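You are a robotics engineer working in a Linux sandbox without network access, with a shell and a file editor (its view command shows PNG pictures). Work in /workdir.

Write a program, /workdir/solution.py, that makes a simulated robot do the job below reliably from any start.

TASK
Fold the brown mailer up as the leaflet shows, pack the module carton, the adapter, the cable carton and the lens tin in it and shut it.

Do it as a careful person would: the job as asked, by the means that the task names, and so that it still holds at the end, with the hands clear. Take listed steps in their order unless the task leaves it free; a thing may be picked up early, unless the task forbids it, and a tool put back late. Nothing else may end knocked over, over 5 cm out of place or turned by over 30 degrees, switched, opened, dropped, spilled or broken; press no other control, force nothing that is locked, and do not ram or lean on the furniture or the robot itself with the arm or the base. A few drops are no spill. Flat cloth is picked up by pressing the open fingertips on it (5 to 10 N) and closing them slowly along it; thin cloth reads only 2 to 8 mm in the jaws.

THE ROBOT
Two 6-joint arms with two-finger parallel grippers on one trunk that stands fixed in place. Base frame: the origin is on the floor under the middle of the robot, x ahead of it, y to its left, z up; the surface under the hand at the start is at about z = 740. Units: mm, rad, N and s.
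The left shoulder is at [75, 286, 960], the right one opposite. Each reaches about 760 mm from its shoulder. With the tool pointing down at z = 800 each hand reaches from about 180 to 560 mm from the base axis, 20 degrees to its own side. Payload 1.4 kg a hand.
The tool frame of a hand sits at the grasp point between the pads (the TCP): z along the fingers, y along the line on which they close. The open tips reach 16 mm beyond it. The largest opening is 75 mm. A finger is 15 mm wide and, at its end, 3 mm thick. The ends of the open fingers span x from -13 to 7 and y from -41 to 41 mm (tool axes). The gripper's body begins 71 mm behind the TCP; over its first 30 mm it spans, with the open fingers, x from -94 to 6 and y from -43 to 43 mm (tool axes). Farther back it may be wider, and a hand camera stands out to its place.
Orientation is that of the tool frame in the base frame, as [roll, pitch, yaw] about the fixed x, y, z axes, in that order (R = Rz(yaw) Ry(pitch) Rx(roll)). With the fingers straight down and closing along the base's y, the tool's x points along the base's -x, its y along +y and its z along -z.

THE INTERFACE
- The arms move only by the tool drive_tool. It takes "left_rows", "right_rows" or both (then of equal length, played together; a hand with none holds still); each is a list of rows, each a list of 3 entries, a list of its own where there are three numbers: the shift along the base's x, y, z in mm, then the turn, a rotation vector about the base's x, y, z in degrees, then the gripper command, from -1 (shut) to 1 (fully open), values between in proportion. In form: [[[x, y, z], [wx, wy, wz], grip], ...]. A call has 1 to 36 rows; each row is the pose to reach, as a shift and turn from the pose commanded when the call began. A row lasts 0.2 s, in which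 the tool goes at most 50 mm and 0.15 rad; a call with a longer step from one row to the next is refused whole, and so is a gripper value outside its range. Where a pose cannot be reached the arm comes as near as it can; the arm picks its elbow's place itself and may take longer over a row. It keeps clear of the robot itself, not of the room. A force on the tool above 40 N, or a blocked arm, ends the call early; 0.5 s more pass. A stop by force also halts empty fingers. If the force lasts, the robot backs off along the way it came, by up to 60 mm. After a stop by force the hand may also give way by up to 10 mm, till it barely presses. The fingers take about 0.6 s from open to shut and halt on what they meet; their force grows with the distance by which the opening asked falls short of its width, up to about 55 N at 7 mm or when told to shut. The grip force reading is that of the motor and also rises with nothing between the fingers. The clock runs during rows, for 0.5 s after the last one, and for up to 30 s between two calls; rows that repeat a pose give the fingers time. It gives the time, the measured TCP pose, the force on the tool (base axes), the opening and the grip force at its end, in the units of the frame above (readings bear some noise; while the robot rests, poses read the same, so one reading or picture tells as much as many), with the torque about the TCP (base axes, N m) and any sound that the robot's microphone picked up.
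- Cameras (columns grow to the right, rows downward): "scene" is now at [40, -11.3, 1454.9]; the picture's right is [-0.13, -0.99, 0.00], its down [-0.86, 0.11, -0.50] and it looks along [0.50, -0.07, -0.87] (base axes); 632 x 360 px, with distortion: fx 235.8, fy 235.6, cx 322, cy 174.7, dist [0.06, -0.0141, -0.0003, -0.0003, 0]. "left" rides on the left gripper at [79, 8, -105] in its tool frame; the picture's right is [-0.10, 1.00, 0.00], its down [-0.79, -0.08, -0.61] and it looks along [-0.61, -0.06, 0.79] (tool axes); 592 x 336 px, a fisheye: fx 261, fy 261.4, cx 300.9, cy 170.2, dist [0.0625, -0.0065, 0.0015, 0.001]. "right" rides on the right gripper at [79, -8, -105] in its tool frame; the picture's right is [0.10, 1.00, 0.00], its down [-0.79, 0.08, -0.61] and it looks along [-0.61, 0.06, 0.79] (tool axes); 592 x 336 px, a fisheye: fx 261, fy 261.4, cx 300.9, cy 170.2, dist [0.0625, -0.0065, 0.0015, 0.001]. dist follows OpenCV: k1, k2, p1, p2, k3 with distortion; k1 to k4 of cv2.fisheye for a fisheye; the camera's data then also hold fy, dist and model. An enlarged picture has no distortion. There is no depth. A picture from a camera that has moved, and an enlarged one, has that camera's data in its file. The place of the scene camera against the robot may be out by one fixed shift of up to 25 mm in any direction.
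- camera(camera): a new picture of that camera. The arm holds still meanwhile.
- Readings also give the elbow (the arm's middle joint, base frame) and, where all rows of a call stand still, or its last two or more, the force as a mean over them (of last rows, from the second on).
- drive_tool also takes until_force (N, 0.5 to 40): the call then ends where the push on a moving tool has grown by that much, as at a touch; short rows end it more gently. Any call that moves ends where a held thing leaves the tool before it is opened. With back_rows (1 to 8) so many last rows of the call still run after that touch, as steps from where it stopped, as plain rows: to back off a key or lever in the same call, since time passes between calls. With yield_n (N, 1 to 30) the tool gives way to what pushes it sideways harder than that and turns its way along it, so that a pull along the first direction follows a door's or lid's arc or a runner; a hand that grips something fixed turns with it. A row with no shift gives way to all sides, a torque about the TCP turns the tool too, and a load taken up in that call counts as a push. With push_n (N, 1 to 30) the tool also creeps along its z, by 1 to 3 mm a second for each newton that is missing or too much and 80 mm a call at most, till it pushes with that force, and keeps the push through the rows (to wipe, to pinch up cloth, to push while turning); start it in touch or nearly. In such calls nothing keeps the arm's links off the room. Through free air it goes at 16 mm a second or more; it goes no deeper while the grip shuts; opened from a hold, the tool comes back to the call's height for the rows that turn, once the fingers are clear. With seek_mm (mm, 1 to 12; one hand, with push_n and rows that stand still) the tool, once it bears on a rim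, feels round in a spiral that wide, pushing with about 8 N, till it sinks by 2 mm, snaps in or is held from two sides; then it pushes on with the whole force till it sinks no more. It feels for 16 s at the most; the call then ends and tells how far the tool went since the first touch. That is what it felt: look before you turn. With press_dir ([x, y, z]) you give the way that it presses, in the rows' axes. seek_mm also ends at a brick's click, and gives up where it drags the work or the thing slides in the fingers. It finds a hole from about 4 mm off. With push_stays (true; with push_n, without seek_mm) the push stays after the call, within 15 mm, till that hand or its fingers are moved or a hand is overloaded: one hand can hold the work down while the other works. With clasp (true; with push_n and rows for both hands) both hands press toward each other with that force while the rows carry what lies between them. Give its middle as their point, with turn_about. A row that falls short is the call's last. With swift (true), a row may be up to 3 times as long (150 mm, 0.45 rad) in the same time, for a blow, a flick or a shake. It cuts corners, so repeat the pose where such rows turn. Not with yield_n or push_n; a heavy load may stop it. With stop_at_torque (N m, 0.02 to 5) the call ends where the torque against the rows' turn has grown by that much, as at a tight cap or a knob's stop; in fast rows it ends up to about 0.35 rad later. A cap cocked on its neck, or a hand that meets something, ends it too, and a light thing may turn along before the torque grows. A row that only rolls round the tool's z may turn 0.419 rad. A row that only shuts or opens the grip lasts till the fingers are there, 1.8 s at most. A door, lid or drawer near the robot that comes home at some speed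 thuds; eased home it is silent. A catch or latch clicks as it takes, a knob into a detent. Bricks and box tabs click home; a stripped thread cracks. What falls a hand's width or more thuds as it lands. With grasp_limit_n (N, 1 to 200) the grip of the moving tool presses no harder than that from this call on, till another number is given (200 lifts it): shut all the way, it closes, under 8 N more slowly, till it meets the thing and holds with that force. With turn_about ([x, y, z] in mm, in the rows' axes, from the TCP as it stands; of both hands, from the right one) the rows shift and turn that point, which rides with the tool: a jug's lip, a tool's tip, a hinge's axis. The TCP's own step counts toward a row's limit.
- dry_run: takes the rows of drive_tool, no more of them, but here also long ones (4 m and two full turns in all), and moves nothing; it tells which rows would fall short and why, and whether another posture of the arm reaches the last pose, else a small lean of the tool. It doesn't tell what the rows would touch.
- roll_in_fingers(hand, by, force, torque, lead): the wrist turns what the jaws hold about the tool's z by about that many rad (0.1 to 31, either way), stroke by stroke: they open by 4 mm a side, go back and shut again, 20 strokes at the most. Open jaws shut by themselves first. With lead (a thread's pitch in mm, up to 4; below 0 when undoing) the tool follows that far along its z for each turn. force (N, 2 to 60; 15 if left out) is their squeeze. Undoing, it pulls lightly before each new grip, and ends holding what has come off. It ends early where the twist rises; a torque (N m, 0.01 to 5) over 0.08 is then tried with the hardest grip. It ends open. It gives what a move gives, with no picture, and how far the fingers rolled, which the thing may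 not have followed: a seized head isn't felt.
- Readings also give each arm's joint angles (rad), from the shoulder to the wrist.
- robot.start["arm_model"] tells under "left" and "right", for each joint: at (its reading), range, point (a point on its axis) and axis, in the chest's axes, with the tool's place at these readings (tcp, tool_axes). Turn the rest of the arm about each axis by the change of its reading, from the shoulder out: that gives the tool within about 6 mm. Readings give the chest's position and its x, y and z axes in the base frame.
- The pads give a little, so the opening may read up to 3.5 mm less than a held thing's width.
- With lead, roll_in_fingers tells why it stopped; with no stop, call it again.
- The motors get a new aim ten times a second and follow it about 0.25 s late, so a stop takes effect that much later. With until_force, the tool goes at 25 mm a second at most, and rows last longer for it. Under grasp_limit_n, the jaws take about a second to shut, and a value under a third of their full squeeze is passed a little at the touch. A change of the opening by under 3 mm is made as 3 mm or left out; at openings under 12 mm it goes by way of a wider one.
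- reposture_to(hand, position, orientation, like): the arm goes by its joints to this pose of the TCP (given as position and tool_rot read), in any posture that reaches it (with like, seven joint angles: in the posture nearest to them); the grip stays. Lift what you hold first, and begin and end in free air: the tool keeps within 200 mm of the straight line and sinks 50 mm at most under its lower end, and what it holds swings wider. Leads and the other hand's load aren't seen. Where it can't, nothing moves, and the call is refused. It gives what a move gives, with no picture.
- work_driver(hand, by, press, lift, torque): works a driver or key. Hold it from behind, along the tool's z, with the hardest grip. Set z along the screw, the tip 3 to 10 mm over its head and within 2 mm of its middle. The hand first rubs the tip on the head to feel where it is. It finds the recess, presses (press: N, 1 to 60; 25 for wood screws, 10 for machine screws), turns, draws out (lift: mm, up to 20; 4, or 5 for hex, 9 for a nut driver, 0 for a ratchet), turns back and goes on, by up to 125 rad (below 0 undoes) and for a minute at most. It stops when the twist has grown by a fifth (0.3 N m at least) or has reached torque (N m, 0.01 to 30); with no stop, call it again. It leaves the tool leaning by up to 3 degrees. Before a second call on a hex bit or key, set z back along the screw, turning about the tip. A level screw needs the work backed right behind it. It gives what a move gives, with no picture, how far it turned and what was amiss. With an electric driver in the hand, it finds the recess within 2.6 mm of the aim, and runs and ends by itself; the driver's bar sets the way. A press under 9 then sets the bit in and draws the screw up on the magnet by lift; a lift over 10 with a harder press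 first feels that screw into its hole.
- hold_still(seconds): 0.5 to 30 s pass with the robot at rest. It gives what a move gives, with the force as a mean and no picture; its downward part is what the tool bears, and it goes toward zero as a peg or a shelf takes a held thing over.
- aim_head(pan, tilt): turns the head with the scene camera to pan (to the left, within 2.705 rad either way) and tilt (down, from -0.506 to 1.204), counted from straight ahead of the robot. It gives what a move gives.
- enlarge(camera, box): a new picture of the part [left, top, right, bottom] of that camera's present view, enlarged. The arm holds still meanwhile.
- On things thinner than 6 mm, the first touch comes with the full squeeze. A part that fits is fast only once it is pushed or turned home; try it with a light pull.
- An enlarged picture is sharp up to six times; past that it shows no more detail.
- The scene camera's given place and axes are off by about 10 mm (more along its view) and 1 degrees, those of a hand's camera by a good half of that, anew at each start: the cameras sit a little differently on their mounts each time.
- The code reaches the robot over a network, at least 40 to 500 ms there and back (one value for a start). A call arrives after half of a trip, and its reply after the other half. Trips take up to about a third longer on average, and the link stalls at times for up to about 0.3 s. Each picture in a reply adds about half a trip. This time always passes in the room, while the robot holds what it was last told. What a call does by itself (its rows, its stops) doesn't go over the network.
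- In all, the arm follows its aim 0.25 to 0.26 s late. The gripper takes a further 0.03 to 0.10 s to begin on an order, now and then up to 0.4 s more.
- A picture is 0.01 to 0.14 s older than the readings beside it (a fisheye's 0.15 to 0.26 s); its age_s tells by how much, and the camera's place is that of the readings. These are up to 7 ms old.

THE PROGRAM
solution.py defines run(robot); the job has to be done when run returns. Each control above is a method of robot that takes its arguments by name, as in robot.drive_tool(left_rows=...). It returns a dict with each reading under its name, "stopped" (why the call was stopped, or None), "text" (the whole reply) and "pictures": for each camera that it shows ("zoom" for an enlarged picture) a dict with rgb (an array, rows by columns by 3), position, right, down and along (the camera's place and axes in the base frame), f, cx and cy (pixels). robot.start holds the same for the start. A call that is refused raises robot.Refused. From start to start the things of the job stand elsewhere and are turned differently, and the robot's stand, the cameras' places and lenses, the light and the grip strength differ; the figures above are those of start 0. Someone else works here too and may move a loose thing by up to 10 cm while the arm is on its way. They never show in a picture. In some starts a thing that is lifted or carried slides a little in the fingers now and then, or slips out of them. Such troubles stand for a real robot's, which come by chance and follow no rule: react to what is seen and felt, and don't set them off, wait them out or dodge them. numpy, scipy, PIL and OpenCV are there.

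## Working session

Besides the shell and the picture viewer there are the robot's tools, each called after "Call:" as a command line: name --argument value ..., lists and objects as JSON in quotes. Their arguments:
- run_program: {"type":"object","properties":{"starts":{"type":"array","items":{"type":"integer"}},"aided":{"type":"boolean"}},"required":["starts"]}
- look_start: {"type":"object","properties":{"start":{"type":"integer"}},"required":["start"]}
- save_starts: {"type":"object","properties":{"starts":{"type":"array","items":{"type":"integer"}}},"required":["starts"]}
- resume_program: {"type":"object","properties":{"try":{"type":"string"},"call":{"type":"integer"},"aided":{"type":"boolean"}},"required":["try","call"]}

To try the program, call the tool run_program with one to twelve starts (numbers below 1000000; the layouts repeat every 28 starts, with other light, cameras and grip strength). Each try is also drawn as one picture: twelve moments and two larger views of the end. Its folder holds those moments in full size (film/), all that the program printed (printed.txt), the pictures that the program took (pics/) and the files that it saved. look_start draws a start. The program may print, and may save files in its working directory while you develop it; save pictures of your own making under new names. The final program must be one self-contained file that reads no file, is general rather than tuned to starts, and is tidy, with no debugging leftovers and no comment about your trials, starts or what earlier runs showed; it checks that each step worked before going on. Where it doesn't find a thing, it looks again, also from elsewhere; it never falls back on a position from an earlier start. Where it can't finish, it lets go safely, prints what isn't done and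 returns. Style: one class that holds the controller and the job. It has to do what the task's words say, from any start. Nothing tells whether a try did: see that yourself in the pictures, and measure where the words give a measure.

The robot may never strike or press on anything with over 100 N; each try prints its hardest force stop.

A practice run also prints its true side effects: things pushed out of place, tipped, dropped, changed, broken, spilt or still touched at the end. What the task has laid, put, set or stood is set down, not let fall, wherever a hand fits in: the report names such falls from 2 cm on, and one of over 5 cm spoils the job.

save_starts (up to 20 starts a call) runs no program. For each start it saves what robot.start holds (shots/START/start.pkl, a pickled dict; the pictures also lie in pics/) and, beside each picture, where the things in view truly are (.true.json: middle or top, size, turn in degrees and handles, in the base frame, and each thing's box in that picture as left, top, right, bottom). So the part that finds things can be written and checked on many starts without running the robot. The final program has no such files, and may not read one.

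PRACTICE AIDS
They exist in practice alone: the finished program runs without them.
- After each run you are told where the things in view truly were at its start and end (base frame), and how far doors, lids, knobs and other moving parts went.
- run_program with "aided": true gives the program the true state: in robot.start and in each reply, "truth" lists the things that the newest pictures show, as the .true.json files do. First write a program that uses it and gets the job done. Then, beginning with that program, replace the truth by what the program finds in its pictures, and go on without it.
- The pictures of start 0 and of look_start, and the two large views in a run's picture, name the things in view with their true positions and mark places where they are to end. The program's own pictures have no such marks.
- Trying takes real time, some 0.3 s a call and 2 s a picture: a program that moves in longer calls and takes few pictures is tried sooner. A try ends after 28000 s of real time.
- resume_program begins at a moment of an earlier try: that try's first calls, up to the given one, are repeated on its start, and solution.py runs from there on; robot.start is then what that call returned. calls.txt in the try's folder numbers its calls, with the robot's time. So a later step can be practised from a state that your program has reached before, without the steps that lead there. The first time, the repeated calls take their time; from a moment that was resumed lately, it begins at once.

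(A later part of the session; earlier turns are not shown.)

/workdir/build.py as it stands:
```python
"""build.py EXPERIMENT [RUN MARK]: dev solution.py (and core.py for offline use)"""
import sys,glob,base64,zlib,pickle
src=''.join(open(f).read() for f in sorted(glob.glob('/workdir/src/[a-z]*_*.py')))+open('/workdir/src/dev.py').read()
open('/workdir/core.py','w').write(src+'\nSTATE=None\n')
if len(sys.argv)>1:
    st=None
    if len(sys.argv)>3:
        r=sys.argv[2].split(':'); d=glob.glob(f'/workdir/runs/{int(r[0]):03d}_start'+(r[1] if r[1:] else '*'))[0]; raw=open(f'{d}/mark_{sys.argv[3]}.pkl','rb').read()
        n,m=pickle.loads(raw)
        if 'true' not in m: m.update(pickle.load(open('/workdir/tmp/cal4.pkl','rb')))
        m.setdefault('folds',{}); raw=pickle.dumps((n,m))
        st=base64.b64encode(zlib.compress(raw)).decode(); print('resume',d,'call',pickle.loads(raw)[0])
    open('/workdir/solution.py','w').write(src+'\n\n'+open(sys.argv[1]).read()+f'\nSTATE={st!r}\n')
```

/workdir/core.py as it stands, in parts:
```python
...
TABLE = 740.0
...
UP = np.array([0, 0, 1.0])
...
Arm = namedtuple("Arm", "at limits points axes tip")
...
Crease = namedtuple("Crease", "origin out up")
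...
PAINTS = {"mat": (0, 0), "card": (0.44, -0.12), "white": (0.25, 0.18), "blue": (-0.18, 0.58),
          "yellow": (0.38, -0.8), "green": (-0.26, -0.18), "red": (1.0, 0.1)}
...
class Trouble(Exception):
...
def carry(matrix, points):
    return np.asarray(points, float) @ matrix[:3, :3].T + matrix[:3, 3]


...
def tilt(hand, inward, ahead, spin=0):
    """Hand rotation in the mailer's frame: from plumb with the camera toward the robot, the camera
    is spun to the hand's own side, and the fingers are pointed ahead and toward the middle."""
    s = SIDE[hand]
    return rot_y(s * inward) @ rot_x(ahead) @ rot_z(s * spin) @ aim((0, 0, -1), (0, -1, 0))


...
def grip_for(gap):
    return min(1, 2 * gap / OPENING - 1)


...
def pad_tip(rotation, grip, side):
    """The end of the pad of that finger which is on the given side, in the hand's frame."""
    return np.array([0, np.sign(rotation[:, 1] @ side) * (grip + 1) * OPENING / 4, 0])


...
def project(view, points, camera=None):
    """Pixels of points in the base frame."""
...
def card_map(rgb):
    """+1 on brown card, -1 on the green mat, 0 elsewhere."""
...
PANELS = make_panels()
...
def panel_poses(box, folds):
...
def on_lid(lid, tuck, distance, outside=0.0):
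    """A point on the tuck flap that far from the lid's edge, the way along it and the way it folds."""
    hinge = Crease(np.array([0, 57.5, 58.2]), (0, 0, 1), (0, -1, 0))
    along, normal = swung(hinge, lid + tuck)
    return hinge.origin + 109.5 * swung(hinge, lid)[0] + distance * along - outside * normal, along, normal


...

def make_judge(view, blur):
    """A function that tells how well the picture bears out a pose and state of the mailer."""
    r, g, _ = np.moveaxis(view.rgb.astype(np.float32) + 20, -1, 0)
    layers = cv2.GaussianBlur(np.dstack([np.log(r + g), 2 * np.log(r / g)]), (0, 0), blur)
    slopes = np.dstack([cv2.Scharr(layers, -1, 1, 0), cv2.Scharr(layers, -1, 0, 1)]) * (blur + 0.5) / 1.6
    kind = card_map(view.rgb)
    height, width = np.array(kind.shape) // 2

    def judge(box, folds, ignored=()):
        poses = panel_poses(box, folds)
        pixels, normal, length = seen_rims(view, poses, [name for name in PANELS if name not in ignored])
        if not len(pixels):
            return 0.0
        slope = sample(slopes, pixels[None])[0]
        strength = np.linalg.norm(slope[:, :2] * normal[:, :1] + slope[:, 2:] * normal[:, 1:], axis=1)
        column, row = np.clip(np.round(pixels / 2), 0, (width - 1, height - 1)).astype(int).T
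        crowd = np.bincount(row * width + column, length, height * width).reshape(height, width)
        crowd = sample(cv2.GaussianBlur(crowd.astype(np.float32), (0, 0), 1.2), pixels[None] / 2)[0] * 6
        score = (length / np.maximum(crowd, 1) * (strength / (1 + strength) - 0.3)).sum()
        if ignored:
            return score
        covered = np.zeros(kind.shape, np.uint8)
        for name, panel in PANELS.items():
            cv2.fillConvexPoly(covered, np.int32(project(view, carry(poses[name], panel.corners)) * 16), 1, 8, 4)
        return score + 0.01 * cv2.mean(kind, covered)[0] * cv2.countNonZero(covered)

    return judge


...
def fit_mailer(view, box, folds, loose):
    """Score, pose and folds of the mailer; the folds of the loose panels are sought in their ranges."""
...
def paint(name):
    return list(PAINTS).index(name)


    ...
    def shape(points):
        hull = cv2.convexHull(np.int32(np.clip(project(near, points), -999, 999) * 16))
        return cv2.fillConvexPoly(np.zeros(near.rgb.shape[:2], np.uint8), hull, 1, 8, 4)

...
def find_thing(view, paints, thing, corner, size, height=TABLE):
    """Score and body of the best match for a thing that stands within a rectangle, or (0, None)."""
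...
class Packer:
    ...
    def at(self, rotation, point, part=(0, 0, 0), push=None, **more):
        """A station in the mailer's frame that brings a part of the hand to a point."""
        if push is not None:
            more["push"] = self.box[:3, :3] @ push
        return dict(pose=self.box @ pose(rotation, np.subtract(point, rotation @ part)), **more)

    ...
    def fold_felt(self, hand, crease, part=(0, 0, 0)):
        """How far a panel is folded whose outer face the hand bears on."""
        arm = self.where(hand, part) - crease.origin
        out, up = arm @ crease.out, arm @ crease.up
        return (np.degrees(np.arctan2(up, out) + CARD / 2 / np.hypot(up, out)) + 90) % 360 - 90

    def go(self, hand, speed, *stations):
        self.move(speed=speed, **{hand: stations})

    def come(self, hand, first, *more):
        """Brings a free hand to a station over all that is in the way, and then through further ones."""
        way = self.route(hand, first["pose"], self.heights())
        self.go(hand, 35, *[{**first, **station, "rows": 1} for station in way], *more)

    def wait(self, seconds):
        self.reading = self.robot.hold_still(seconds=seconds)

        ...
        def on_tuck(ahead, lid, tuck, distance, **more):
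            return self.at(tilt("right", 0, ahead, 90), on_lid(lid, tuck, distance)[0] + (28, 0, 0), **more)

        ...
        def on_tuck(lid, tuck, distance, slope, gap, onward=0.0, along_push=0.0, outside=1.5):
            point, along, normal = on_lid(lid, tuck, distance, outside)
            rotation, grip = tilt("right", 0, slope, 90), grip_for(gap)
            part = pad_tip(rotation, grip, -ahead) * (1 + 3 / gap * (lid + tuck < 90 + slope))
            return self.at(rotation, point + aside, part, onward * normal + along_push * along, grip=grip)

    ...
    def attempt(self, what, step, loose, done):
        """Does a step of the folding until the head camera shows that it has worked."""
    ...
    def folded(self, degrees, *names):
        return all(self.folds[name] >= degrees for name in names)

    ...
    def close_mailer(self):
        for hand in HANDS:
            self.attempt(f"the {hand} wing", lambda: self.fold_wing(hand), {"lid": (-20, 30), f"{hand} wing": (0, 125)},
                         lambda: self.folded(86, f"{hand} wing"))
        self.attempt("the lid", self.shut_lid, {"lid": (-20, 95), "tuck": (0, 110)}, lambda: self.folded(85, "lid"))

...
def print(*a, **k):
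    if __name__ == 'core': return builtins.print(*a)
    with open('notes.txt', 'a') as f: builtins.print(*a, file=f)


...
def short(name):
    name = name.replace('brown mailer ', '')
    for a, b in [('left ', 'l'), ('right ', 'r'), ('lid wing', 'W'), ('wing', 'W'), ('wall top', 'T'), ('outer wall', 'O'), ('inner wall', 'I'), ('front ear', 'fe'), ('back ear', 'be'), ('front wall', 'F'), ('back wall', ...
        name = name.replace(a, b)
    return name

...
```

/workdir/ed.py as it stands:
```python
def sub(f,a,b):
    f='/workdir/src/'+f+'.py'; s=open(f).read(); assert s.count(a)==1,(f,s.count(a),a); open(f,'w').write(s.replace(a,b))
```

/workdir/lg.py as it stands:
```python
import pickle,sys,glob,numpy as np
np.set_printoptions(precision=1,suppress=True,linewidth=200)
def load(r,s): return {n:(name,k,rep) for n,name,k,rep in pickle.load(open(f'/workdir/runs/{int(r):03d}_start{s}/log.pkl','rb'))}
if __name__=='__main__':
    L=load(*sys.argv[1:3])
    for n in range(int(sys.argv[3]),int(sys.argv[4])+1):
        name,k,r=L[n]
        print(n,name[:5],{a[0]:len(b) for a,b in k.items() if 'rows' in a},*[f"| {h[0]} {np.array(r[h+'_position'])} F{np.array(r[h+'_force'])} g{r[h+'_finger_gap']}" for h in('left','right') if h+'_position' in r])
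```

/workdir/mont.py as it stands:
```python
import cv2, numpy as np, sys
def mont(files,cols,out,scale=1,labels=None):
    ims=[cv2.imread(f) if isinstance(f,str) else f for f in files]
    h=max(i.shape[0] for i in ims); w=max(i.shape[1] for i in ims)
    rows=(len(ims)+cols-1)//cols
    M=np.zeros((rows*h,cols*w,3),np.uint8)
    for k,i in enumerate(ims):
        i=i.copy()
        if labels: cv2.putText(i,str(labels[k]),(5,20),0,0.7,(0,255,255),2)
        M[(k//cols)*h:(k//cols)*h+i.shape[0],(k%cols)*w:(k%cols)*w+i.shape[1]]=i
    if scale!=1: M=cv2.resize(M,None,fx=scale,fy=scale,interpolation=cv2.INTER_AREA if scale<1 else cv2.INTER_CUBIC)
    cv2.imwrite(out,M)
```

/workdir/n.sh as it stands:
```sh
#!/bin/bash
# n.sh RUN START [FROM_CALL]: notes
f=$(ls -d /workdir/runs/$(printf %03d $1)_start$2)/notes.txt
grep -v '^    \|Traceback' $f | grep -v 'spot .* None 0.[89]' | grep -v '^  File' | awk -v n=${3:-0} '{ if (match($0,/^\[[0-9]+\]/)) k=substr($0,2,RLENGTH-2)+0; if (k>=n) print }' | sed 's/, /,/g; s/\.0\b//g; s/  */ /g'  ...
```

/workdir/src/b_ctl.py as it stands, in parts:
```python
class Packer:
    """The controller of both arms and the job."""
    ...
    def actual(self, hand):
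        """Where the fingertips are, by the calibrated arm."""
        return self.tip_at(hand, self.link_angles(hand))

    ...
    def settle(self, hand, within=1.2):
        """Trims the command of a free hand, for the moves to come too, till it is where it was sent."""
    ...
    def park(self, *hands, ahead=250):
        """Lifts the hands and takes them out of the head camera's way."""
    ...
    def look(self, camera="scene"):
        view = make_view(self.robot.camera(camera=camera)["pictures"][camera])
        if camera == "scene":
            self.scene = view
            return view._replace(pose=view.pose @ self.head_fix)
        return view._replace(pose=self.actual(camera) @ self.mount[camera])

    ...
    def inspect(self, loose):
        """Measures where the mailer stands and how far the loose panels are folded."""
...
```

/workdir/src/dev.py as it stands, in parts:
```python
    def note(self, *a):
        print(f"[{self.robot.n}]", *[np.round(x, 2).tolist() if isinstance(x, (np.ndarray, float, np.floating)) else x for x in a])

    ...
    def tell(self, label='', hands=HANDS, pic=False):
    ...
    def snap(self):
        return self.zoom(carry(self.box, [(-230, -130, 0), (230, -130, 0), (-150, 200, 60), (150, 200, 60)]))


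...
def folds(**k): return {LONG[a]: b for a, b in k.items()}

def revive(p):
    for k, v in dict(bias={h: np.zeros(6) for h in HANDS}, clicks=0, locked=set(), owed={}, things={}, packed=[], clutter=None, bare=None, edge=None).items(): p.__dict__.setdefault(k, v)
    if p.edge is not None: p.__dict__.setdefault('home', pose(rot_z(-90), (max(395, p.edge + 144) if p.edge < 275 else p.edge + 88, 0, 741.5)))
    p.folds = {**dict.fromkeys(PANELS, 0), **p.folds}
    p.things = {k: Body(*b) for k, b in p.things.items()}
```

View /workdir/runs/063_start21/film.png

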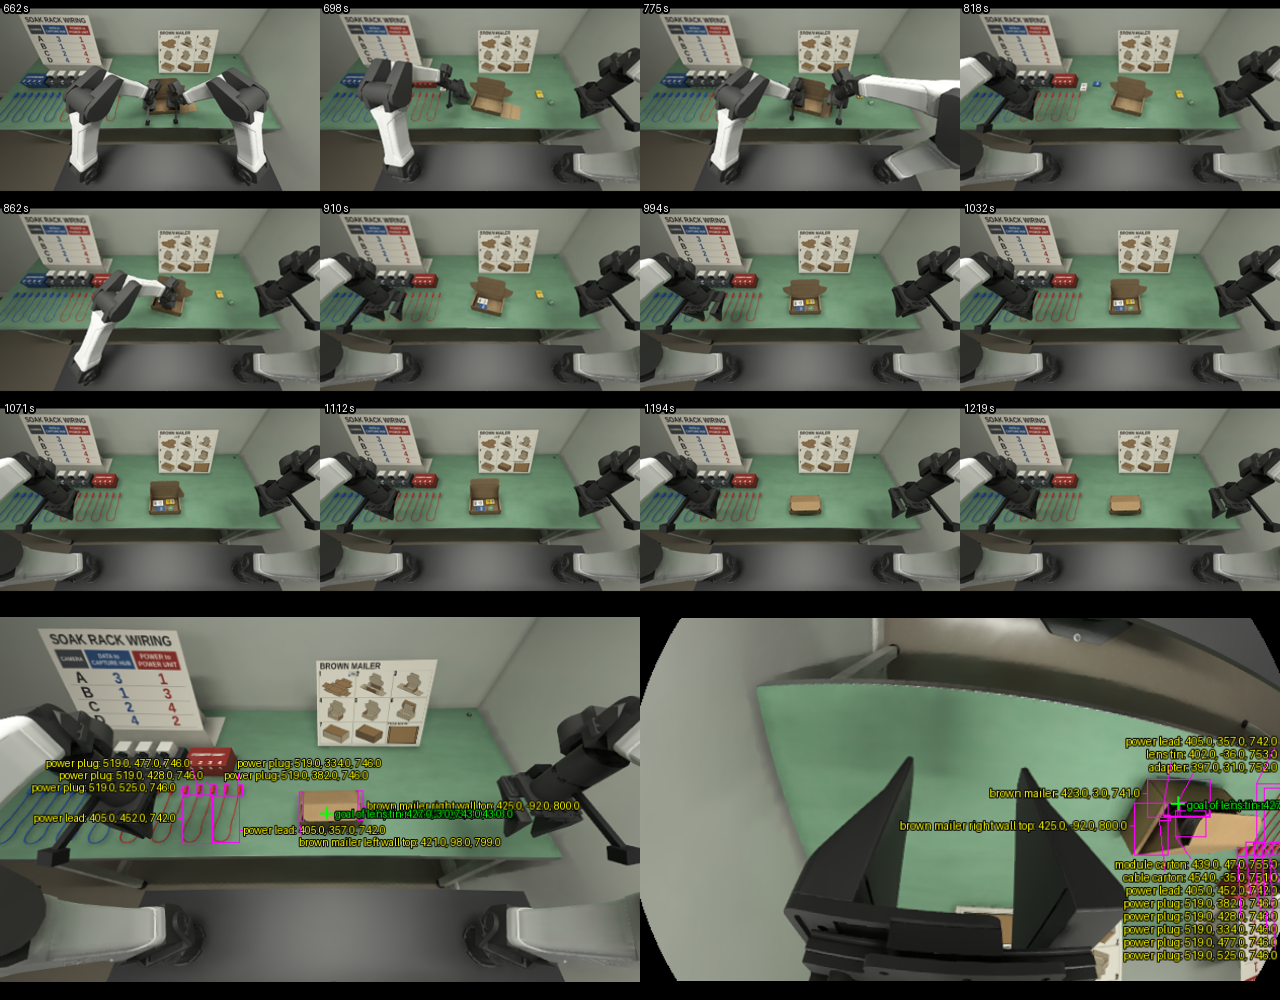

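```bash
cd /workdir; for r in 053 054; do echo == $r; tail -22 runs/${r}_start4/printed.txt | cut -c1-170; done; python3 - <<'E'
from lg import *
import core
from core import short
L=load(63,21)
for n in range(541,560):
    name,k,r=L[n]
    t={short(x['name']):x['now'] for x in r.get('truth',[]) if 'now' in x}
    print(n,name[:5],[len(v) for a,v in k.items() if 'rows' in a],r.get('right_position'),r.get('right_force'),r.get('right_finger_gap'),{a:t[a] for a in ('L','K') if a in t})
E
```

```text
== 053
[266] tuck: B=90 F=90 K=43 L=6 lI=89 lO=90 lT=91 lW=95 lfe=90 rW=100 box[419,-16,741] -89 t0
[268] inspect 869 [428.0, -16.17] -89.49 L=8/6 K=43/43
MARK tuck call 268 clock 568.7
[269] above:  box[420,-17,741] -89 t0 | r at[10,50,217] err[0,-1,0] F[-2,1,2]
[270] near 8 43: K=48 | r at[10,45,209] err[0,1,0] F[-2,3,2]
[271] near 12 65: K=65 L=12 | r at[10,25,189] err[0,-2,0] F[0,1,2]
[272] near 25 80: B=91 K=86 L=20 | r at[10,7,160] err[0,3,0] F[-4,4,4]
[273] near 40 88: K=94 L=34 | r at[11,-10,133] err[1,5,4] F[-1,1,3]
[274] both 48 98: K=96 L=46 | r at[10,-18,100] err[0,-1,2] F[4,-6,2]
[275] both 54 106: K=107 L=53 | r at[11,-18,90] err[1,0,1] F[-6,3,3]
[276] both 60 108: K=109 L=58 | r at[12,-18,82] err[2,1,0] F[-1,0,2]
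[277] both 64 108: K=116 | r at[11,-15,78] err[1,6,2] F[-1,2,2]
MARK entered call 277 clock 588.9
[278] press 67: K=100 L=54 | r at[10,-24,79] err[0,11,3] F[0,4,2]
[279] press 78: L=50 | r at[9,-23,84] err[-1,17,15] F[3,-2,7]
[280] press 90: K=70 L=76 | r at[9,-31,68] err[-1,11,8] F[0,1,4]
[281] press 90: K=54 L=85 | r at[9,-32,60] err[-2,9,0] F[-1,2,7]
[283] shut: F=90 K=55 L=52 lI=89 lO=90 lT=92 lW=95 lfe=90 rT=88 rW=100
[287] inspect 917 [427.81, -17.17] -89.62 L=35/52 K=103/55
[287] end: lT=92 lW=95 rI=91 rO=90 rT=88 rW=100 rfe=90
MARK end call 287 clock 609.7
real time 81 cpu 8
== 054
[269] above:  box[420,-16,741] -89 t0 | r at[11,51,216] err[1,-1,-1] F[5,-4,-3]
[270] near 7 43: K=46 | r at[10,45,209] err[0,0,0] F[5,-2,-2]
[271] near 12 65: K=66 L=12 box[420,-17,741] -89 t0 | r at[11,26,188] err[1,-1,-1] F[-2,2,1]
[272] near 25 80: B=91 K=85 L=20 | r at[10,8,161] err[0,4,1] F[-2,2,4]
[273] near 40 88: K=90 L=37 | r at[11,-13,128] err[1,3,2] F[1,0,4]
[274] both 48 felt 46: K=104 L=45 | r at[11,-17,103] err[1,-2,4] F[2,-5,1]
[275] both 55 felt 53: K=108 L=52 | r at[12,-20,92] err[1,-1,3] F[-6,3,3]
[276] both 62 felt 60: L=59 | r at[12,-23,83] err[2,0,3] F[-5,2,4]
[277] both 68 felt 68: K=104 L=65 | r at[11,-28,75] err[1,-2,1] F[5,-5,4]
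MARK entered call 277 clock 586.0
[278] press 74 felt 81: K=99 L=79 | r at[11,-33,65] err[1,-4,-7] F[2,-3,2]
[279] press 82 felt 89: K=93 L=87 | r at[10,-35,60] err[0,-3,-7] F[2,-3,5]
[280] press 90 felt 94: K=88 L=92 | r at[10,-35,57] err[0,-2,-4] F[0,-2,6]
[282] shut: F=89 K=88 L=92 lI=89 lO=90 lT=91 lW=95 lfe=90 rT=88 rW=100
[286] inspect 1131 [427.51, -16.9] -89.36 L=92/92 K=84/88
[286] end: lT=91 lfe=90 rI=91 rO=90 rT=88 rW=100 rfe=90
MARK end call 286 clock 605.1
real time 42 cpu 4
541 drive [15] [468.1, -5.4, 1012.2] [-5.0, -5.3, -3.7] 65.1 {'L': 3.6, 'K': 46.2}
542 drive [3] [466.3, -6.5, 972.4] [4.3, 5.9, 3.1] 65.1 {'L': 3.6, 'K': 46.2}
543 drive [2] [457.8, -4.3, 966.3] [3.6, 4.5, 1.7] 65.1 {'L': 5.1, 'K': 48.9}
544 drive [5] [439.3, -4.0, 945.3] [6.2, 7.0, 3.9] 65.1 {'L': 10.1, 'K': 68.9}
545 drive [6] [421.7, -4.2, 919.9] [-3.2, -4.3, 2.5] 65.1 {'L': 18.6, 'K': 84.5}
546 drive [6] [401.4, -5.4, 883.6] [1.3, 2.4, 4.0] 61.9 {'L': 36.7, 'K': 92.8}
547 drive [6] [403.8, -6.5, 865.3] [-1.2, 1.1, 4.5] 52.5 {'L': 40.0, 'K': 106.1}
548 drive [4] [396.6, -5.6, 853.5] [3.7, 6.0, 3.8] 52.5 {'L': 48.3, 'K': 108.2}
549 drive [4] [390.3, -5.8, 841.9] [-0.6, 2.5, 4.6] 52.5 {'L': 56.1, 'K': 107.7}
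550 drive [4] [386.9, -5.7, 835.9] [-2.5, 0.5, 6.6] 52.5 {'L': 61.6, 'K': 103.8}
551 drive [4] [385.9, -5.3, 835.5] [-1.3, 0.5, 7.5] 52.5 {'L': 61.6, 'K': 103.7}
552 drive [4] [385.9, -5.4, 835.1] [-1.3, -0.2, 7.9] 52.5 {'L': 61.6, 'K': 103.7}
553 drive [4] [385.9, -5.5, 834.6] [-3.0, -2.6, 9.0] 52.5 {'L': 61.7, 'K': 103.7}
554 drive [12] [390.1, -6.3, 840.8] [0.9, 0.2, 1.1] 52.5 {'L': 62.6, 'K': 99.4}
555 drive [9, 9] [385.1, -5.9, 822.0] [-4.2, -3.2, 8.7] 52.1 {'L': 85.4, 'K': 51.4}
556 hold_ [] [385.1, -5.9, 821.9] [-3.5, -1.7, 9.1] 52.1 {'L': 85.6, 'K': 51.4}
557 drive [8] [387.7, -9.6, 877.9] [-4.1, -2.9, -1.8] 52.3 {'L': 52.2, 'K': 51.5}
558 drive [7] [387.9, -9.5, 878.1] [-1.3, -0.9, -1.1] 52.3 {'L': 52.0, 'K': 51.5}
559 drive [16, 16] [258.0, -397.8, 973.5] [3.7, -1.3, 1.9] 52.3 {}
```

```bash
cd /workdir; python3 - <<'E'
from ed import sub
sub('c_fold','''        far = pad_tip(tilt("right", 0, 0, 90), grip_for(53), ahead)

        def on_top(lid, slope, back, down):
            return self.at(tilt("right", 0, slope, 90), on_lid(lid, 0, -46, 1.5)[0] + aside, far, (0, back, -down),
                           grip=grip_for(53), rows=4)

        def felt():
            return self.fold_felt("right", Crease(np.array([0, 57.5, 58.2]), UP, -ahead), far)
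''','''        def far(grip):
            return pad_tip(tilt("right", 0, 0, 90), grip, ahead)

        def on_top(lid, slope, back, down, gap=47):
            return self.at(tilt("right", 0, slope, 90), on_lid(lid, 0, -46, 1.5)[0] + aside, far(grip_for(gap)),
                           (0, back, -down), grip=grip_for(gap), rows=4)

        def felt():
            return self.fold_felt("right", Crease(np.array([0, 57.5, 58.2]), UP, -ahead), far(self.grip["right"]))
''')
sub('c_fold','''        for station in [(48, 7, 2, 1.5), (55, 14, 1.5, 2.5), (62, 20, 1.2, 3.5), (68, 20, 1, 4)]:
            self.go("right", 5, on_top(*station))
        self.tell(f'both {felt():.0f}', [])
        for force in (5, 6, 7.5):
            if felt() > 66:
                break
            self.go("right", 5, on_top(68, 20, 0.5, force))
        self.tell(f'entered {felt():.0f}', ['right'])
        if felt() > 64:
            self.go("right", 5, on_top(74, 13, -0.5, 5), on_top(82, 3, -0.5, 6), on_top(90, -4, 0, 8))
            self.wait(5)
''','''        for station in [(48, 7, 2, 1.5, 53), (55, 14, 1.5, 2.5, 50), (62, 21, 1.5, 3.5), (68, 21, 1.2, 4.5)]:
            self.go("right", 5, on_top(*station))
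            self.tell(f'both {felt():.0f}', [])
        for force in (5, 6.5, 8):
            if felt() > 70:
                break
            self.go("right", 5, on_top(72, 17, 0.8, force))
        self.tell(f'entered {felt():.0f}', ['right'])
        if felt() > 67:
            self.go("right", 5, on_top(76, 12, -0.5, 5), on_top(82, 4, -0.5, 6), on_top(90, -4, 0, 8))
            self.wait(5)
''')
sub('c_fold','''    def shut_lid(self):''','''    def inspect_lid(self, loose):
        """From above a half open lid looks like a shut one, so a hand looks from the side as well."""
        self.inspect(loose)
        self.come("right", self.at(tilt("right", 42, 10), (250, -30, 130), grip=1), dict(rows=2))
        self.folds = fit_mailer(self.look("right"), self.box, self.folds, loose)[2]
        self.note('side view', self.folds['lid'], self.folds['tuck'])
        self.park()

    def shut_lid(self):''')
sub('f_job','''    def attempt(self, what, step, loose, done):''','''    def attempt(self, what, step, loose, done, check=None):''')
sub('f_job','''            self.inspect(loose)
        if not done''','''            (check or self.inspect)(loose)
        if not done''')
sub('f_job','''lambda: self.folded(85, "lid"))''','''lambda: self.folded(85, "lid"),
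                     self.inspect_lid)''')
E
cat > x.py <<'E'
def experiment(p):
    p.inspect_lid({"lid": (-20, 95), "tuck": (0, 110)})
    p.close_mailer(); p.wait(20); p.snap(); p.tell('end',[])
E
python3 build.py x.py 63:21 the_lid
```

```text
resume /workdir/runs/063_start21 call 561
```

Call:
resume_program --try "063_start21" --call 561 --aided true

```text
start 21: the program ran to its end; ended at 1439 s after 111 calls; force stops 0; side effects: none; picture: runs/064_start21/film.png
truly, at the start (base frame, mm): brown mailer middle [389.0, -119.0, 741.0], turned -108.0 degrees; module carton middle [498.0, 149.0, 752.0], turned -65.0 degrees; brown mailer inside top [393.0, -120.0, 743.0], turned -108.0 degrees; adapter middle [727.0, 163.0, 749.0], turned 147.0 degrees; cable carton middle [517.0, -385.0, 748.0], turned -88.0 degrees; lens tin middle [450.0, -445.0, 750.0], turned -79.0 degrees; power lead middle [405.0, 452.0, 742.0]; power lead middle [405.0, 357.0, 742.0]; brown mailer right outer wall middle [351.0, -240.0, 741.0], turned to -0.0 degrees (shut 90.0, open 0.0); power plug middle [519.0, 428.0, 746.0], turned -90.0 degrees; power plug middle [519.0, 477.0, 746.0], turned -90.0 degrees; brown mailer right wall top middle [341.0, -271.0, 741.0], turned to 0.0 degrees (shut 90.0, open 0.0); brown mailer right front ear middle [273.0, -208.0, 741.0], turned to -0.0 degrees (shut 90.0, open 0.0); power plug middle [519.0, 382.0, 746.0], turned -90.0 degrees; power plug middle [519.0, 525.0, 746.0], turned -90.0 degrees; brown mailer right inner wall middle [331.0, -301.0, 741.0], turned to 0.0 degrees (shut 90.0, open 0.0)
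truly, at the end (base frame, mm): brown mailer middle [424.0, -2.0, 741.0], turned -88.0 degrees; module carton middle [440.0, 43.0, 755.0], turned -176.0 degrees; brown mailer inside top [428.0, -2.0, 743.0], turned -88.0 degrees; adapter middle [398.0, 26.0, 752.0], turned -178.0 degrees; cable carton middle [456.0, -40.0, 751.0], turned 6.0 degrees; lens tin middle [404.0, -42.0, 753.0], turned -56.0 degrees; power lead middle [405.0, 452.0, 742.0]; power lead middle [405.0, 357.0, 742.0]; power plug middle [519.0, 428.0, 746.0], turned -90.0 degrees; power plug middle [519.0, 382.0, 746.0], turned -90.0 degrees; power plug middle [519.0, 477.0, 746.0], turned -90.0 degrees; power plug middle [519.0, 334.0, 746.0], turned -89.0 degrees; power plug middle [519.0, 525.0, 746.0], turned -90.0 degrees; brown mailer right wall top middle [428.0, -98.0, 800.0], turned to 86.4 degrees (shut 90.0, open 0.0); brown mailer right lid wing middle [425.0, -86.0, 815.0], turned to 99.2 degrees (shut 90.0, open 0.0); brown mailer left lid wing middle [419.0, 84.0, 815.0], turned to 90.7 degrees (shut 90.0, open 0.0)
truly, parts that move: brown mailer right outer wall turns from 90 (shut) to 0 (open) degrees: -0 at the start, -0 to 89.5 on the way, 89.5 at the end; brown mailer right wall top turns from 90 (shut) to 0 (open) degrees: 0 at the start, 0 to 86.4 on the way, 86.4 at the end; brown mailer right front ear turns from 90 (shut) to 0 (open) degrees: -0 at the start, -0 to 89.5 on the way, 89.5 at the end; brown mailer right inner wall turns from 90 (shut) to 0 (open) degrees: 0 at the start, 0 to 93.7 on the way, 92.8 at the end; brown mailer right lid wing turns from 90 (shut) to 0 (open) degrees: -1.3 at the start, -1.3 to 172 on the way, 99.2 at the end; brown mailer front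 wall turns from 90 (shut) to 0 (open) degrees: 89.4 at the start, 89.2 to 91.2 on the way, 90.8 at the end; brown mailer lid turns from 90 (shut) to 0 (open) degrees: 1.1 at the start, -4.9 to 86.2 on the way, 53.3 at the end; brown mailer back wall turns from 90 (shut) to 0 (open) degrees: 89.3 at the start, 87.9 to 91.3 on the way, 91 at the end
672 close_mailer attempt <run_path>.Trouble: the lid would not fold
real time 205 cpu 40
```

```bash
cd /workdir; ./n.sh 64 21; ls runs/064_start21/pics | grep right.png
```

```text
[563] inspect 925 [411.57,-1.65] -88.98 L=94/-99 K=88/-99
[565] side view 55 49
MARK the_left_wing call 566 clock 1206.6
MARK the_right_wing call 566 clock 1206.6
[577] near: K=85 L=57 box[423,2,741] -89 t0 | r at[10,-29,92] err[0,0,-5] F[2,-5,1]
[578] both 54: F=90 K=91 L=56 lI=85 lO=90 lT=94 lW=91 rI=93 rT=86 rW=99
[579] both 62: F=90 K=94 L=65 lI=85 lO=90 lT=94 lW=91 rT=86 rW=99
[581] both 73: F=91 K=86 L=74 lI=85 lO=90 lT=94 lW=91 rT=86 rW=99 box[423,1,741] -89 t0
[582] both 78: F=91 K=82 L=78 lI=85 lO=90 lT=94 lW=91 rT=86 rW=99
[582] entered 78: | r at[12,-33,67] err[2,-10,-8] F[-1,-1,3]
[584] pressed 89: F=91 K=51 L=86 lI=85 lO=90 lT=94 lW=91 rT=86 rW=99
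[589] inspect 933 [411.27,-3.62] -88.72 L=55/53 K=56/51
[591] side view 56.5 47.5
[602] near: K=84 L=58 box[423,1,741] -88 t0 | r at[10,-29,91] err[0,0,-3] F[1,-3,1]
[603] both 53: B=89 F=91 K=90 L=56 lI=85 lO=90 lT=94 lW=91 rI=93 rT=86 rW=99
[604] both 59: B=89 F=91 K=95 L=63 lI=85 lO=90 lT=94 lW=91 rI=93 rT=86 rW=99
[606] both 71: F=91 K=88 L=72 lI=85 lO=90 lT=94 lW=91 rI=93 rO=90 rT=86 rW=99 box[424,-1,741] -88 t0
[607] both 79: F=91 K=77 L=80 lI=85 lO=90 lT=94 lW=91 rI=93 rO=90 rT=86 rW=99
[607] entered 79: | r at[13,-32,65] err[3,-10,-10] F[0,-2,2]
[609] pressed 89: F=91 K=51 L=86 lI=85 lO=90 lT=94 lW=91 rI=93 rO=90 rT=86 rW=99
[614] inspect 928 [411.47,-5.13] -88.6 L=55/53 K=56/51
[616] side view 56.5 47.5
[631] near: K=86 L=57 | r at[11,-29,90] err[1,0,-4] F[0,-2,1]
[632] both 53: B=89 F=91 K=91 L=56 lI=85 lO=90 lT=94 lW=91 rI=93 rT=86 rW=99
[633] both 61: B=89 F=91 K=94 L=65 lI=85 lO=90 lT=94 lW=91 rI=93 rT=86 rW=99
[634] both 72: F=91 K=88 L=73 lI=85 lO=90 lT=94 lW=91 rI=93 rO=90 rT=86 rW=99
[635] both 78: F=91 K=83 L=78 lI=85 lO=90 lT=94 lW=91 rI=93 rO=90 rT=86 rW=99
[635] entered 78: | r at[13,-31,66] err[2,-8,-9] F[0,-1,4]
[637] pressed 89: F=91 K=51 L=86 lI=85 lO=90 lT=94 lW=91 rI=93 rO=90 rT=86 rW=99
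[642] inspect 931 [411.92,-5.85] -88.73 L=55/53 K=56/51
[644] side view 55.5 52.5
[658] near: K=84 L=58 box[424,-2,741] -88 t0 | r at[11,-29,91] err[1,-1,-5] F[-4,0,1]
[659] both 52: B=89 F=91 K=91 L=56 lI=85 lO=90 lT=94 lW=91 rI=93 rT=86 rW=99
[660] both 60: B=89 F=91 K=95 L=64 lI=85 lO=90 lT=94 lW=91 rI=93 rT=86 rW=99
[661] both 73: F=91 K=90 L=72 lI=85 lO=90 lT=94 lW=91 rI=93 rO=90 rT=86 rW=99
[662] both 77: F=91 K=85 L=77 lI=85 lO=90 lT=94 lW=91 rI=93 rO=90 rT=86 rW=99
[662] entered 77: | r at[13,-31,67] err[3,-8,-8] F[-1,-1,3]
[664] pressed 89: B=91 F=91 K=51 L=86 lI=85 lO=90 lT=94 lW=91 rI=93 rT=86 rW=99
[669] inspect 921 [412.89,-6.57] -88.12 L=98/53 K=112/51
[671] side view 57 45.5
<run_path>.Trouble: the lid would not fold

626_right.png
652_right.png
677_right.png
705_right.png
732_right.png
```

```bash
cd /workdir; python3 - <<'E'
from ed import sub
sub('c_fold','''        def on_top(lid, slope, back, down, gap=47):
            return self.at(tilt("right", 0, slope, 90), on_lid(lid, 0, -46, 1.5)[0] + aside, far(grip_for(gap)),
                           (0, back, -down), grip=grip_for(gap), rows=4)
''','''        def on_top(lid, slope, back, down, gap=47):
            borne = np.clip((lid - self.folds["lid"] - 8) / 28, 0, 1)
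            return self.at(tilt("right", 0, slope, 90), on_lid(lid, 0, -46, 1.5)[0] + aside, far(grip_for(gap)),
                           (0, back + 1.5 * (1 - borne), -down * borne), grip=grip_for(gap), rows=4)
''')
sub('c_fold','''            self.go("right", 5, on_top(*station))
            self.tell(f'both {felt():.0f}', [])
''','''            self.go("right", 5, on_top(*station))
            self.settle("right", 2.5)
            self.tell(f'both {felt():.0f}', ['right'])
''')
sub('c_fold','''self.go("right", 7, on_tuck(max(lid, station[0]), *station[1:]))''','''self.go("right", 7, on_tuck(max(min(lid, 48), station[0]), *station[1:]))''')
E
cat > x.py <<'E'
def experiment(p):
    p.inspect_lid({"lid": (-20, 95), "tuck": (0, 110)})
    p.close_mailer(); p.wait(20); p.snap(); p.tell('end',[])
E
python3 build.py x.py 63:21 the_lid
```

```text
resume /workdir/runs/063_start21 call 561
```

Call:
resume_program --try "063_start21" --call 561 --aided true

```text
start 21: the program ran to its end; ended at 1452 s after 126 calls; force stops 0; side effects: none; picture: runs/065_start21/film.png
truly, at the start (base frame, mm): brown mailer middle [389.0, -119.0, 741.0], turned -108.0 degrees; module carton middle [498.0, 149.0, 752.0], turned -65.0 degrees; brown mailer inside top [393.0, -120.0, 743.0], turned -108.0 degrees; adapter middle [727.0, 163.0, 749.0], turned 147.0 degrees; cable carton middle [517.0, -385.0, 748.0], turned -88.0 degrees; lens tin middle [450.0, -445.0, 750.0], turned -79.0 degrees; power lead middle [405.0, 452.0, 742.0]; power lead middle [405.0, 357.0, 742.0]; brown mailer right outer wall middle [351.0, -240.0, 741.0], turned to -0.0 degrees (shut 90.0, open 0.0); power plug middle [519.0, 428.0, 746.0], turned -90.0 degrees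; power plug middle [519.0, 477.0, 746.0], turned -90.0 degrees; brown mailer right wall top middle [341.0, -271.0, 741.0], turned to 0.0 degrees (shut 90.0, open 0.0); brown mailer right front ear middle [273.0, -208.0, 741.0], turned to -0.0 degrees (shut 90.0, open 0.0); power plug middle [519.0, 382.0, 746.0], turned -90.0 degrees; power plug middle [519.0, 525.0, 746.0], turned -90.0 degrees; brown mailer right inner wall middle [331.0, -301.0, 741.0], turned to 0.0 degrees (shut 90.0, open 0.0)
truly, at the end (base frame, mm): brown mailer middle [423.0, -1.0, 741.0], turned -88.0 degrees; module carton middle [440.0, 44.0, 755.0], turned -177.0 degrees; brown mailer inside top [427.0, 0.0, 743.0], turned -88.0 degrees; adapter middle [398.0, 28.0, 752.0], turned -178.0 degrees; cable carton middle [455.0, -38.0, 751.0], turned 5.0 degrees; lens tin middle [403.0, -40.0, 753.0], turned -56.0 degrees; power lead middle [405.0, 357.0, 742.0]; power lead middle [405.0, 452.0, 742.0]; power plug middle [519.0, 382.0, 746.0], turned -90.0 degrees; power plug middle [519.0, 428.0, 746.0], turned -90.0 degrees; power plug middle [519.0, 334.0, 746.0], turned -89.0 degrees; power plug middle [519.0, 477.0, 746.0], turned -90.0 degrees; power plug middle [519.0, 525.0, 746.0], turned -90.0 degrees; brown mailer right wall top middle [427.0, -96.0, 800.0], turned to 86.4 degrees (shut 90.0, open 0.0); brown mailer right front ear middle [395.0, -97.0, 769.0], turned to 89.5 degrees (shut 90.0, open 0.0); brown mailer left wall top middle [420.0, 95.0, 799.0], turned to 94.2 degrees (shut 90.0, open 0.0)
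truly, parts that move: brown mailer right outer wall turns from 90 (shut) to 0 (open) degrees: -0 at the start, -0 to 89.5 on the way, 89.5 at the end; brown mailer right wall top turns from 90 (shut) to 0 (open) degrees: 0 at the start, 0 to 86.4 on the way, 86.4 at the end; brown mailer right front ear turns from 90 (shut) to 0 (open) degrees: -0 at the start, -0 to 89.5 on the way, 89.5 at the end; brown mailer right inner wall turns from 90 (shut) to 0 (open) degrees: 0 at the start, 0 to 93.2 on the way, 92.8 at the end; brown mailer left lid wing turns from 90 (shut) to 0 (open) degrees: 90.8 at the start, 90.7 to 90.8 on the way, 90.7 at the end; brown mailer left wall top turns from 90 (shut) to 0 (open) degrees: 94.1 at the start, 94 to 94.2 on the way, 94.2 at the end; brown mailer right lid wing turns from 90 (shut) to 0 (open) degrees: 99.4 at the start, 99.3 to 99.4 on the way, 99.3 at the end; brown mailer tuck flap turns from 90 (shut) to 0 (open) degrees: 51.5 at the start, 51.5 to 106.8 on the way, 88 at the end
687 close_mailer attempt <run_path>.Trouble: the lid would not fold
real time 186 cpu 37
```

```bash
cd /workdir; sed -i 's/| sed -E "s\/ (lbe|rbe|lfe|rfe)=(8\[3-9\]|90)\\b\/\/g"/| sed -E "s\/ (lbe|rbe|lfe|rfe|lO|rO|F|B)=(8[7-9]|9[01])\\b\/\/g; s\/ (lT|rT|lI|rI)=(8[4-9]|9[0-6])\\b\/\/g"/' n.sh; cat n.sh; ./n.sh 65 21
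```

```text
#!/bin/bash
# n.sh RUN START [FROM_CALL]: notes
f=$(ls -d /workdir/runs/$(printf %03d $1)_start$2)/notes.txt
grep -v '^    \|Traceback' $f | grep -v 'spot .* None 0.[89]' | grep -v '^  File' | awk -v n=${3:-0} '{ if (match($0,/^\[[0-9]+\]/)) k=substr($0,2,RLENGTH-2)+0; if (k>=n) print }' | sed 's/, /,/g; s/\.0\b//g; s/  */ /g' | sed -E "s/ (lbe|rbe|lfe|rfe|lO|rO|F|B)=(8[7-9]|9[01])\b//g; s/ (lT|rT|lI|rI)=(8[4-9]|9[0-6])\b//g" | cut -c1-${W:-170}
[563] inspect 927 [411.57,-1.65] -88.98 L=94/-99 K=88/-99
[565] side view 55 48.5
MARK the_left_wing call 566 clock 1207
MARK the_right_wing call 566 clock 1207
[577] near: K=81 L=52 box[423,3,741] -89 t0 | r at[10,-25,107] err[0,-1,-4] F[3,-4,0]
[578] both 46: K=103 L=50 | r at[10,-14,100] err[0,1,2] F[2,-5,1]
[581] both 55: K=106 L=58 | r at[11,-17,89] err[1,1,-1] F[-1,1,2]
[585] both 63: L=67 box[423,1,741] -88 t0 | r at[12,-21,81] err[2,-1,0] F[-1,-1,0]
[587] both 68: K=104 L=71 | r at[11,-23,75] err[1,0,0] F[4,-4,3]
[588] entered 72: K=100 L=74 | r at[11,-26,72] err[1,-1,0] F[8,-8,3]
[590] pressed 94: K=88 L=92 lW=91 rW=99
[595] inspect 1056 [413.86,-2.84] -88.73 L=96/92 K=110/88
[597] side view 53.5 39.5
[608] near: | r at[7,-14,109] err[-3,10,-2] F[5,-7,-2]
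[612] both 49: | r at[9,-14,97] err[-1,1,-2] F[-4,5,1]
[615] both 55: | r at[10,-18,90] err[-1,0,0] F[2,-1,0]
[617] both 62: | r at[10,-21,81] err[0,-1,0] F[-4,3,-1]
[619] both 68: | r at[8,-22,75] err[-2,1,0] F[5,-2,0]
[620] entered 78: | r at[11,-30,67] err[1,-5,-6] F[2,-3,0]
[622] pressed 94: K=88 L=92 lW=91 rW=99 box[424,1,741] -88 t0
[627] inspect 1055 [413.6,-3.35] -88.73 L=96/92 K=110/88
[629] side view 53.5 2.5
the lid: the right hand has missed the card
[649] inspect 1058 [413.6,-3.35] -88.73 L=96/92 K=110/88
[651] side view 53.5 39.5
[665] near: box[424,0,741] -88 t0 | r at[8,-13,109] err[-2,11,-2] F[4,-2,0]
[670] both 44: | r at[7,-12,101] err[-3,3,3] F[0,-1,-2]
[672] both 57: | r at[11,-20,89] err[1,-2,-1] F[4,-4,-1]
[674] both 62: | r at[10,-20,81] err[0,0,0] F[2,0,-2]
[676] both 68: | r at[11,-22,75] err[1,1,0] F[-2,1,0]
[677] entered 76: | r at[11,-28,70] err[1,-3,-3] F[0,-1,-1]
[679] pressed 94: K=88 L=92 lW=91 rW=99
[684] inspect 1057 [413.64,-4.85] -88.48 L=96/92 K=110/88
[686] side view 55 36.5
<run_path>.Trouble: the lid would not fold
```

```bash
cd /workdir; cat vz.py | head -40; ls runs/065_start21/pics | grep right.png; python3 - <<'E'
import cv2,glob
f=sorted(glob.glob('runs/065_start21/pics/*_right.png'))
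cv2.imwrite('tmp/a.png',cv2.hconcat([cv2.imread(x) for x in f[:2]]))
E
```

```text
from core import *
import pickle,json,time
from mont import mont
np.set_printoptions(precision=1,suppress=True,linewidth=200)
LONG={short(n if n!='tuck' else 'tuck flap').replace('wing','W'):n for n in PANELS}
def folds(**k): return {LONG[a]:b for a,b in k.items()}
def load(f,fix):
    d=json.load(open(f[:-3]+'json')); d['rgb']=cv2.imread(f)[...,::-1].copy(); v=make_view(d); return v._replace(pose=v.pose@fix)
def draw(v,box,F,k=2):
    im=cv2.resize(v.rgb[...,::-1],None,fx=k,fy=k,interpolation=cv2.INTER_CUBIC)
    for p in seen_rims(v,panel_poses(box,F),list(PANELS))[0]: cv2.circle(im,np.int32((p+0.5)*k*16-8).tolist(),10,(255,255,0),-1,cv2.LINE_AA,4)
    return im

627_right.png
660_right.png
692_right.png
714_right.png
749_right.png
```

View /workdir/tmp/a.png

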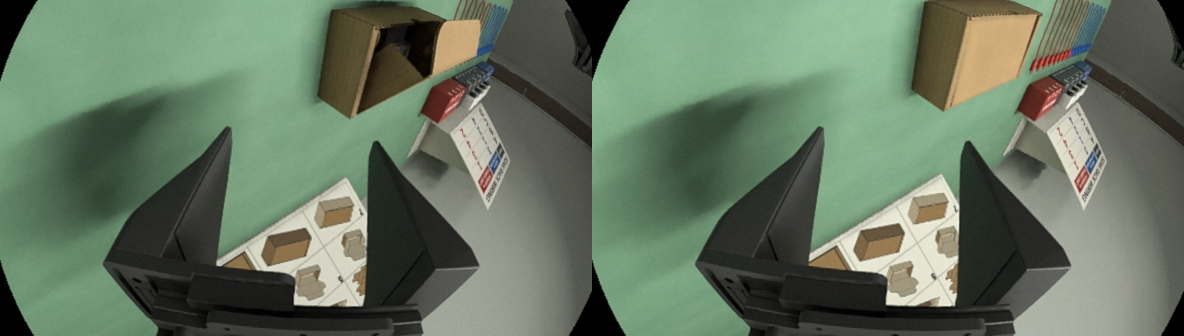

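```bash
cd /workdir; python3 - <<'E'
from ed import sub
sub('aa_card','''        covered = np.zeros(kind.shape, np.uint8)
        for name, panel in PANELS.items():
            cv2.fillConvexPoly(covered, np.int32(project(view, carry(poses[name], panel.corners)) * 16), 1, 8, 4)
        return score + 0.01 * cv2.mean(kind, covered)[0] * cv2.countNonZero(covered)
''','''        return score + 0.01 * silhouette_sum(view, poses, kind)
''')
sub('aa_card','''def make_judge(view, blur):''','''def silhouette(view, poses, names=PANELS):
    covered = np.zeros(view.rgb.shape[:2], np.uint8)
    for name in names:
        cv2.fillConvexPoly(covered, np.int32(project(view, carry(poses[name], PANELS[name].corners)) * 16), 1, 8, 4)
    return covered


def silhouette_sum(view, poses, layer):
    covered = silhouette(view, poses)
    return cv2.mean(layer, covered)[0] * cv2.countNonZero(covered)


def rough_lid(view, box, folds):
    """The lid's fold by the mailer's silhouette in a view from the side."""
    brown = cv2.morphologyEx(np.float32(card_map(view.rgb) > 0), cv2.MORPH_OPEN, np.ones((5, 5)))
    return max(range(90, -16, -5), key=lambda lid: max(
        silhouette_sum(view, panel_poses(box, {**folds, "lid": lid, "tuck": tuck}), brown - 0.4) for tuck in (0, 45, 90)))


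def make_judge(view, blur):''')
sub('c_fold','''        self.come("right", self.at(tilt("right", 42, 10), (250, -30, 130), grip=1), dict(rows=2))
        self.folds = fit_mailer(self.look("right"), self.box, self.folds, loose)[2]
        self.note('side view', self.folds['lid'], self.folds['tuck'])
        self.park()
''','''        self.come("right", self.at(tilt("right", 42, 10), (250, -45, 130), grip=1), dict(rows=2))
        lid = rough_lid(self.look("right"), self.box, self.folds)
        self.note('side view', lid)
        self.park()
        if abs(lid - self.folds["lid"]) > 12:
            self.folds["lid"] = lid
            self.inspect({**loose, "lid": (lid - 10, lid + 5)})
''')
E
python3 build.py; cat > tmp/q.py <<'E'
import sys; sys.path.insert(0,'/workdir')
from vz import *
import glob
from lg import load as LL
n,d=pickle.load(open('runs/065_start21/mark_the_left_wing.pkl','rb'))
p=Packer.__new__(Packer); p.__dict__.update(d); p.arms={h:Arm(*a) for h,a in p.arms.items()}; p.true={h:Arm(*a) for h,a in p.true.items()}
L=LL(65,21); calls=[n for n,(name,k,r) in L.items() if name=='camera' and k['camera']=='right']
for f,c in zip(sorted(glob.glob('runs/065_start21/pics/*_right.png')),calls):
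    p.reading=L[c-1][2]; v=load(f,np.eye(4)); v=v._replace(pose=p.actual('right')@p.mount['right'])
    brown=cv2.morphologyEx(np.float32(card_map(v.rgb)>0),cv2.MORPH_OPEN,np.ones((5,5)))
    print(rough_lid(v,p.box,p.folds),[round(max(silhouette_sum(v,panel_poses(p.box,{**p.folds,'lid':l,'tuck':k}),brown-0.4) for k in (0,45,90))) for l in range(40,95,5)])
E
python3 tmp/q.py
```

```text
55 [2675, 2996, 3254, 3824, 3518, 3423, 3222, 3018, 2917, 2818, 2749]
90 [4831, 4901, 5310, 5350, 5370, 5466, 5569, 5654, 5742, 5824, 5876]
90 [4454, 4588, 4970, 5032, 5051, 5154, 5245, 5343, 5426, 5505, 5553]
90 [4726, 4808, 5205, 5258, 5279, 5375, 5476, 5563, 5645, 5725, 5773]
90 [4587, 4746, 5183, 5136, 5179, 5277, 5368, 5466, 5545, 5626, 5678]
```

```bash
cd /workdir; python3 - <<'E'
from ed import sub
sub('ab_items','''def find_thing(view, paints, thing, corner, size, height=TABLE):
    """Score and body of the best match for a thing that stands within a rectangle, or (0, None)."""
    own = np.float32(paints == paint(thing.paint))
    grey = np.isin(paints, (paint("white"), len(PAINTS)))
    ground = np.isin(paints, (paint("mat"), paint("card")))
    layers, step, margin = np.float32(np.dstack([np.maximum(own, 0.9 * grey), own, ground])), 3.0, 60
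''','''def find_thing(view, paints, thing, corner, size, height=TABLE):
    """Score and body of the best match for a thing that stands within a rectangle, or (0, None)."""
    own = np.float32(paints == paint(thing.paint))
    grey = np.isin(paints, (paint("white"), DARK, HIDDEN))
    ground = np.isin(paints, (paint("mat"), paint("card"), HIDDEN))
    layers, step, margin = np.float32(np.dstack([np.maximum(own, 0.9 * grey), own, ground])), 3.0, 60
''')
sub('ab_items','''(shades[..., 2] < -0.8)] = len(PAINTS)''','''(shades[..., 2] < -0.8)] = DARK''')
sub('a_head','''THINGS = {''','''DARK, HIDDEN = len(PAINTS), len(PAINTS) + 1
THINGS = {''')
E
python3 build.py; cat > tmp/q.py <<'E'
import sys; sys.path.insert(0,'/workdir')
from vz import *
import glob
ims=[]
for mark,f,name in [('module_carton','426','module carton'),('adapter','449','adapter'),('cable_carton','471','cable carton'),('lens_tin','494','lens tin')]:
    n,d=pickle.load(open(f'runs/062_start21/mark_{mark}.pkl','rb'))
    p=Packer.__new__(Packer); p.__dict__.update(d); revive(p); p.folds['front wall']=90
    f=sorted(glob.glob('runs/062_start21/pics/*_zoom.png')); print([x[-12:-9] for x in f]) if name=='adapter' else 0
E
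python3 tmp/q.py
```

```text
['367', '418', '420', '421', '422', '423', '424', '425', '449', '471', '494', '509', '518', '527', '536', '545']
```

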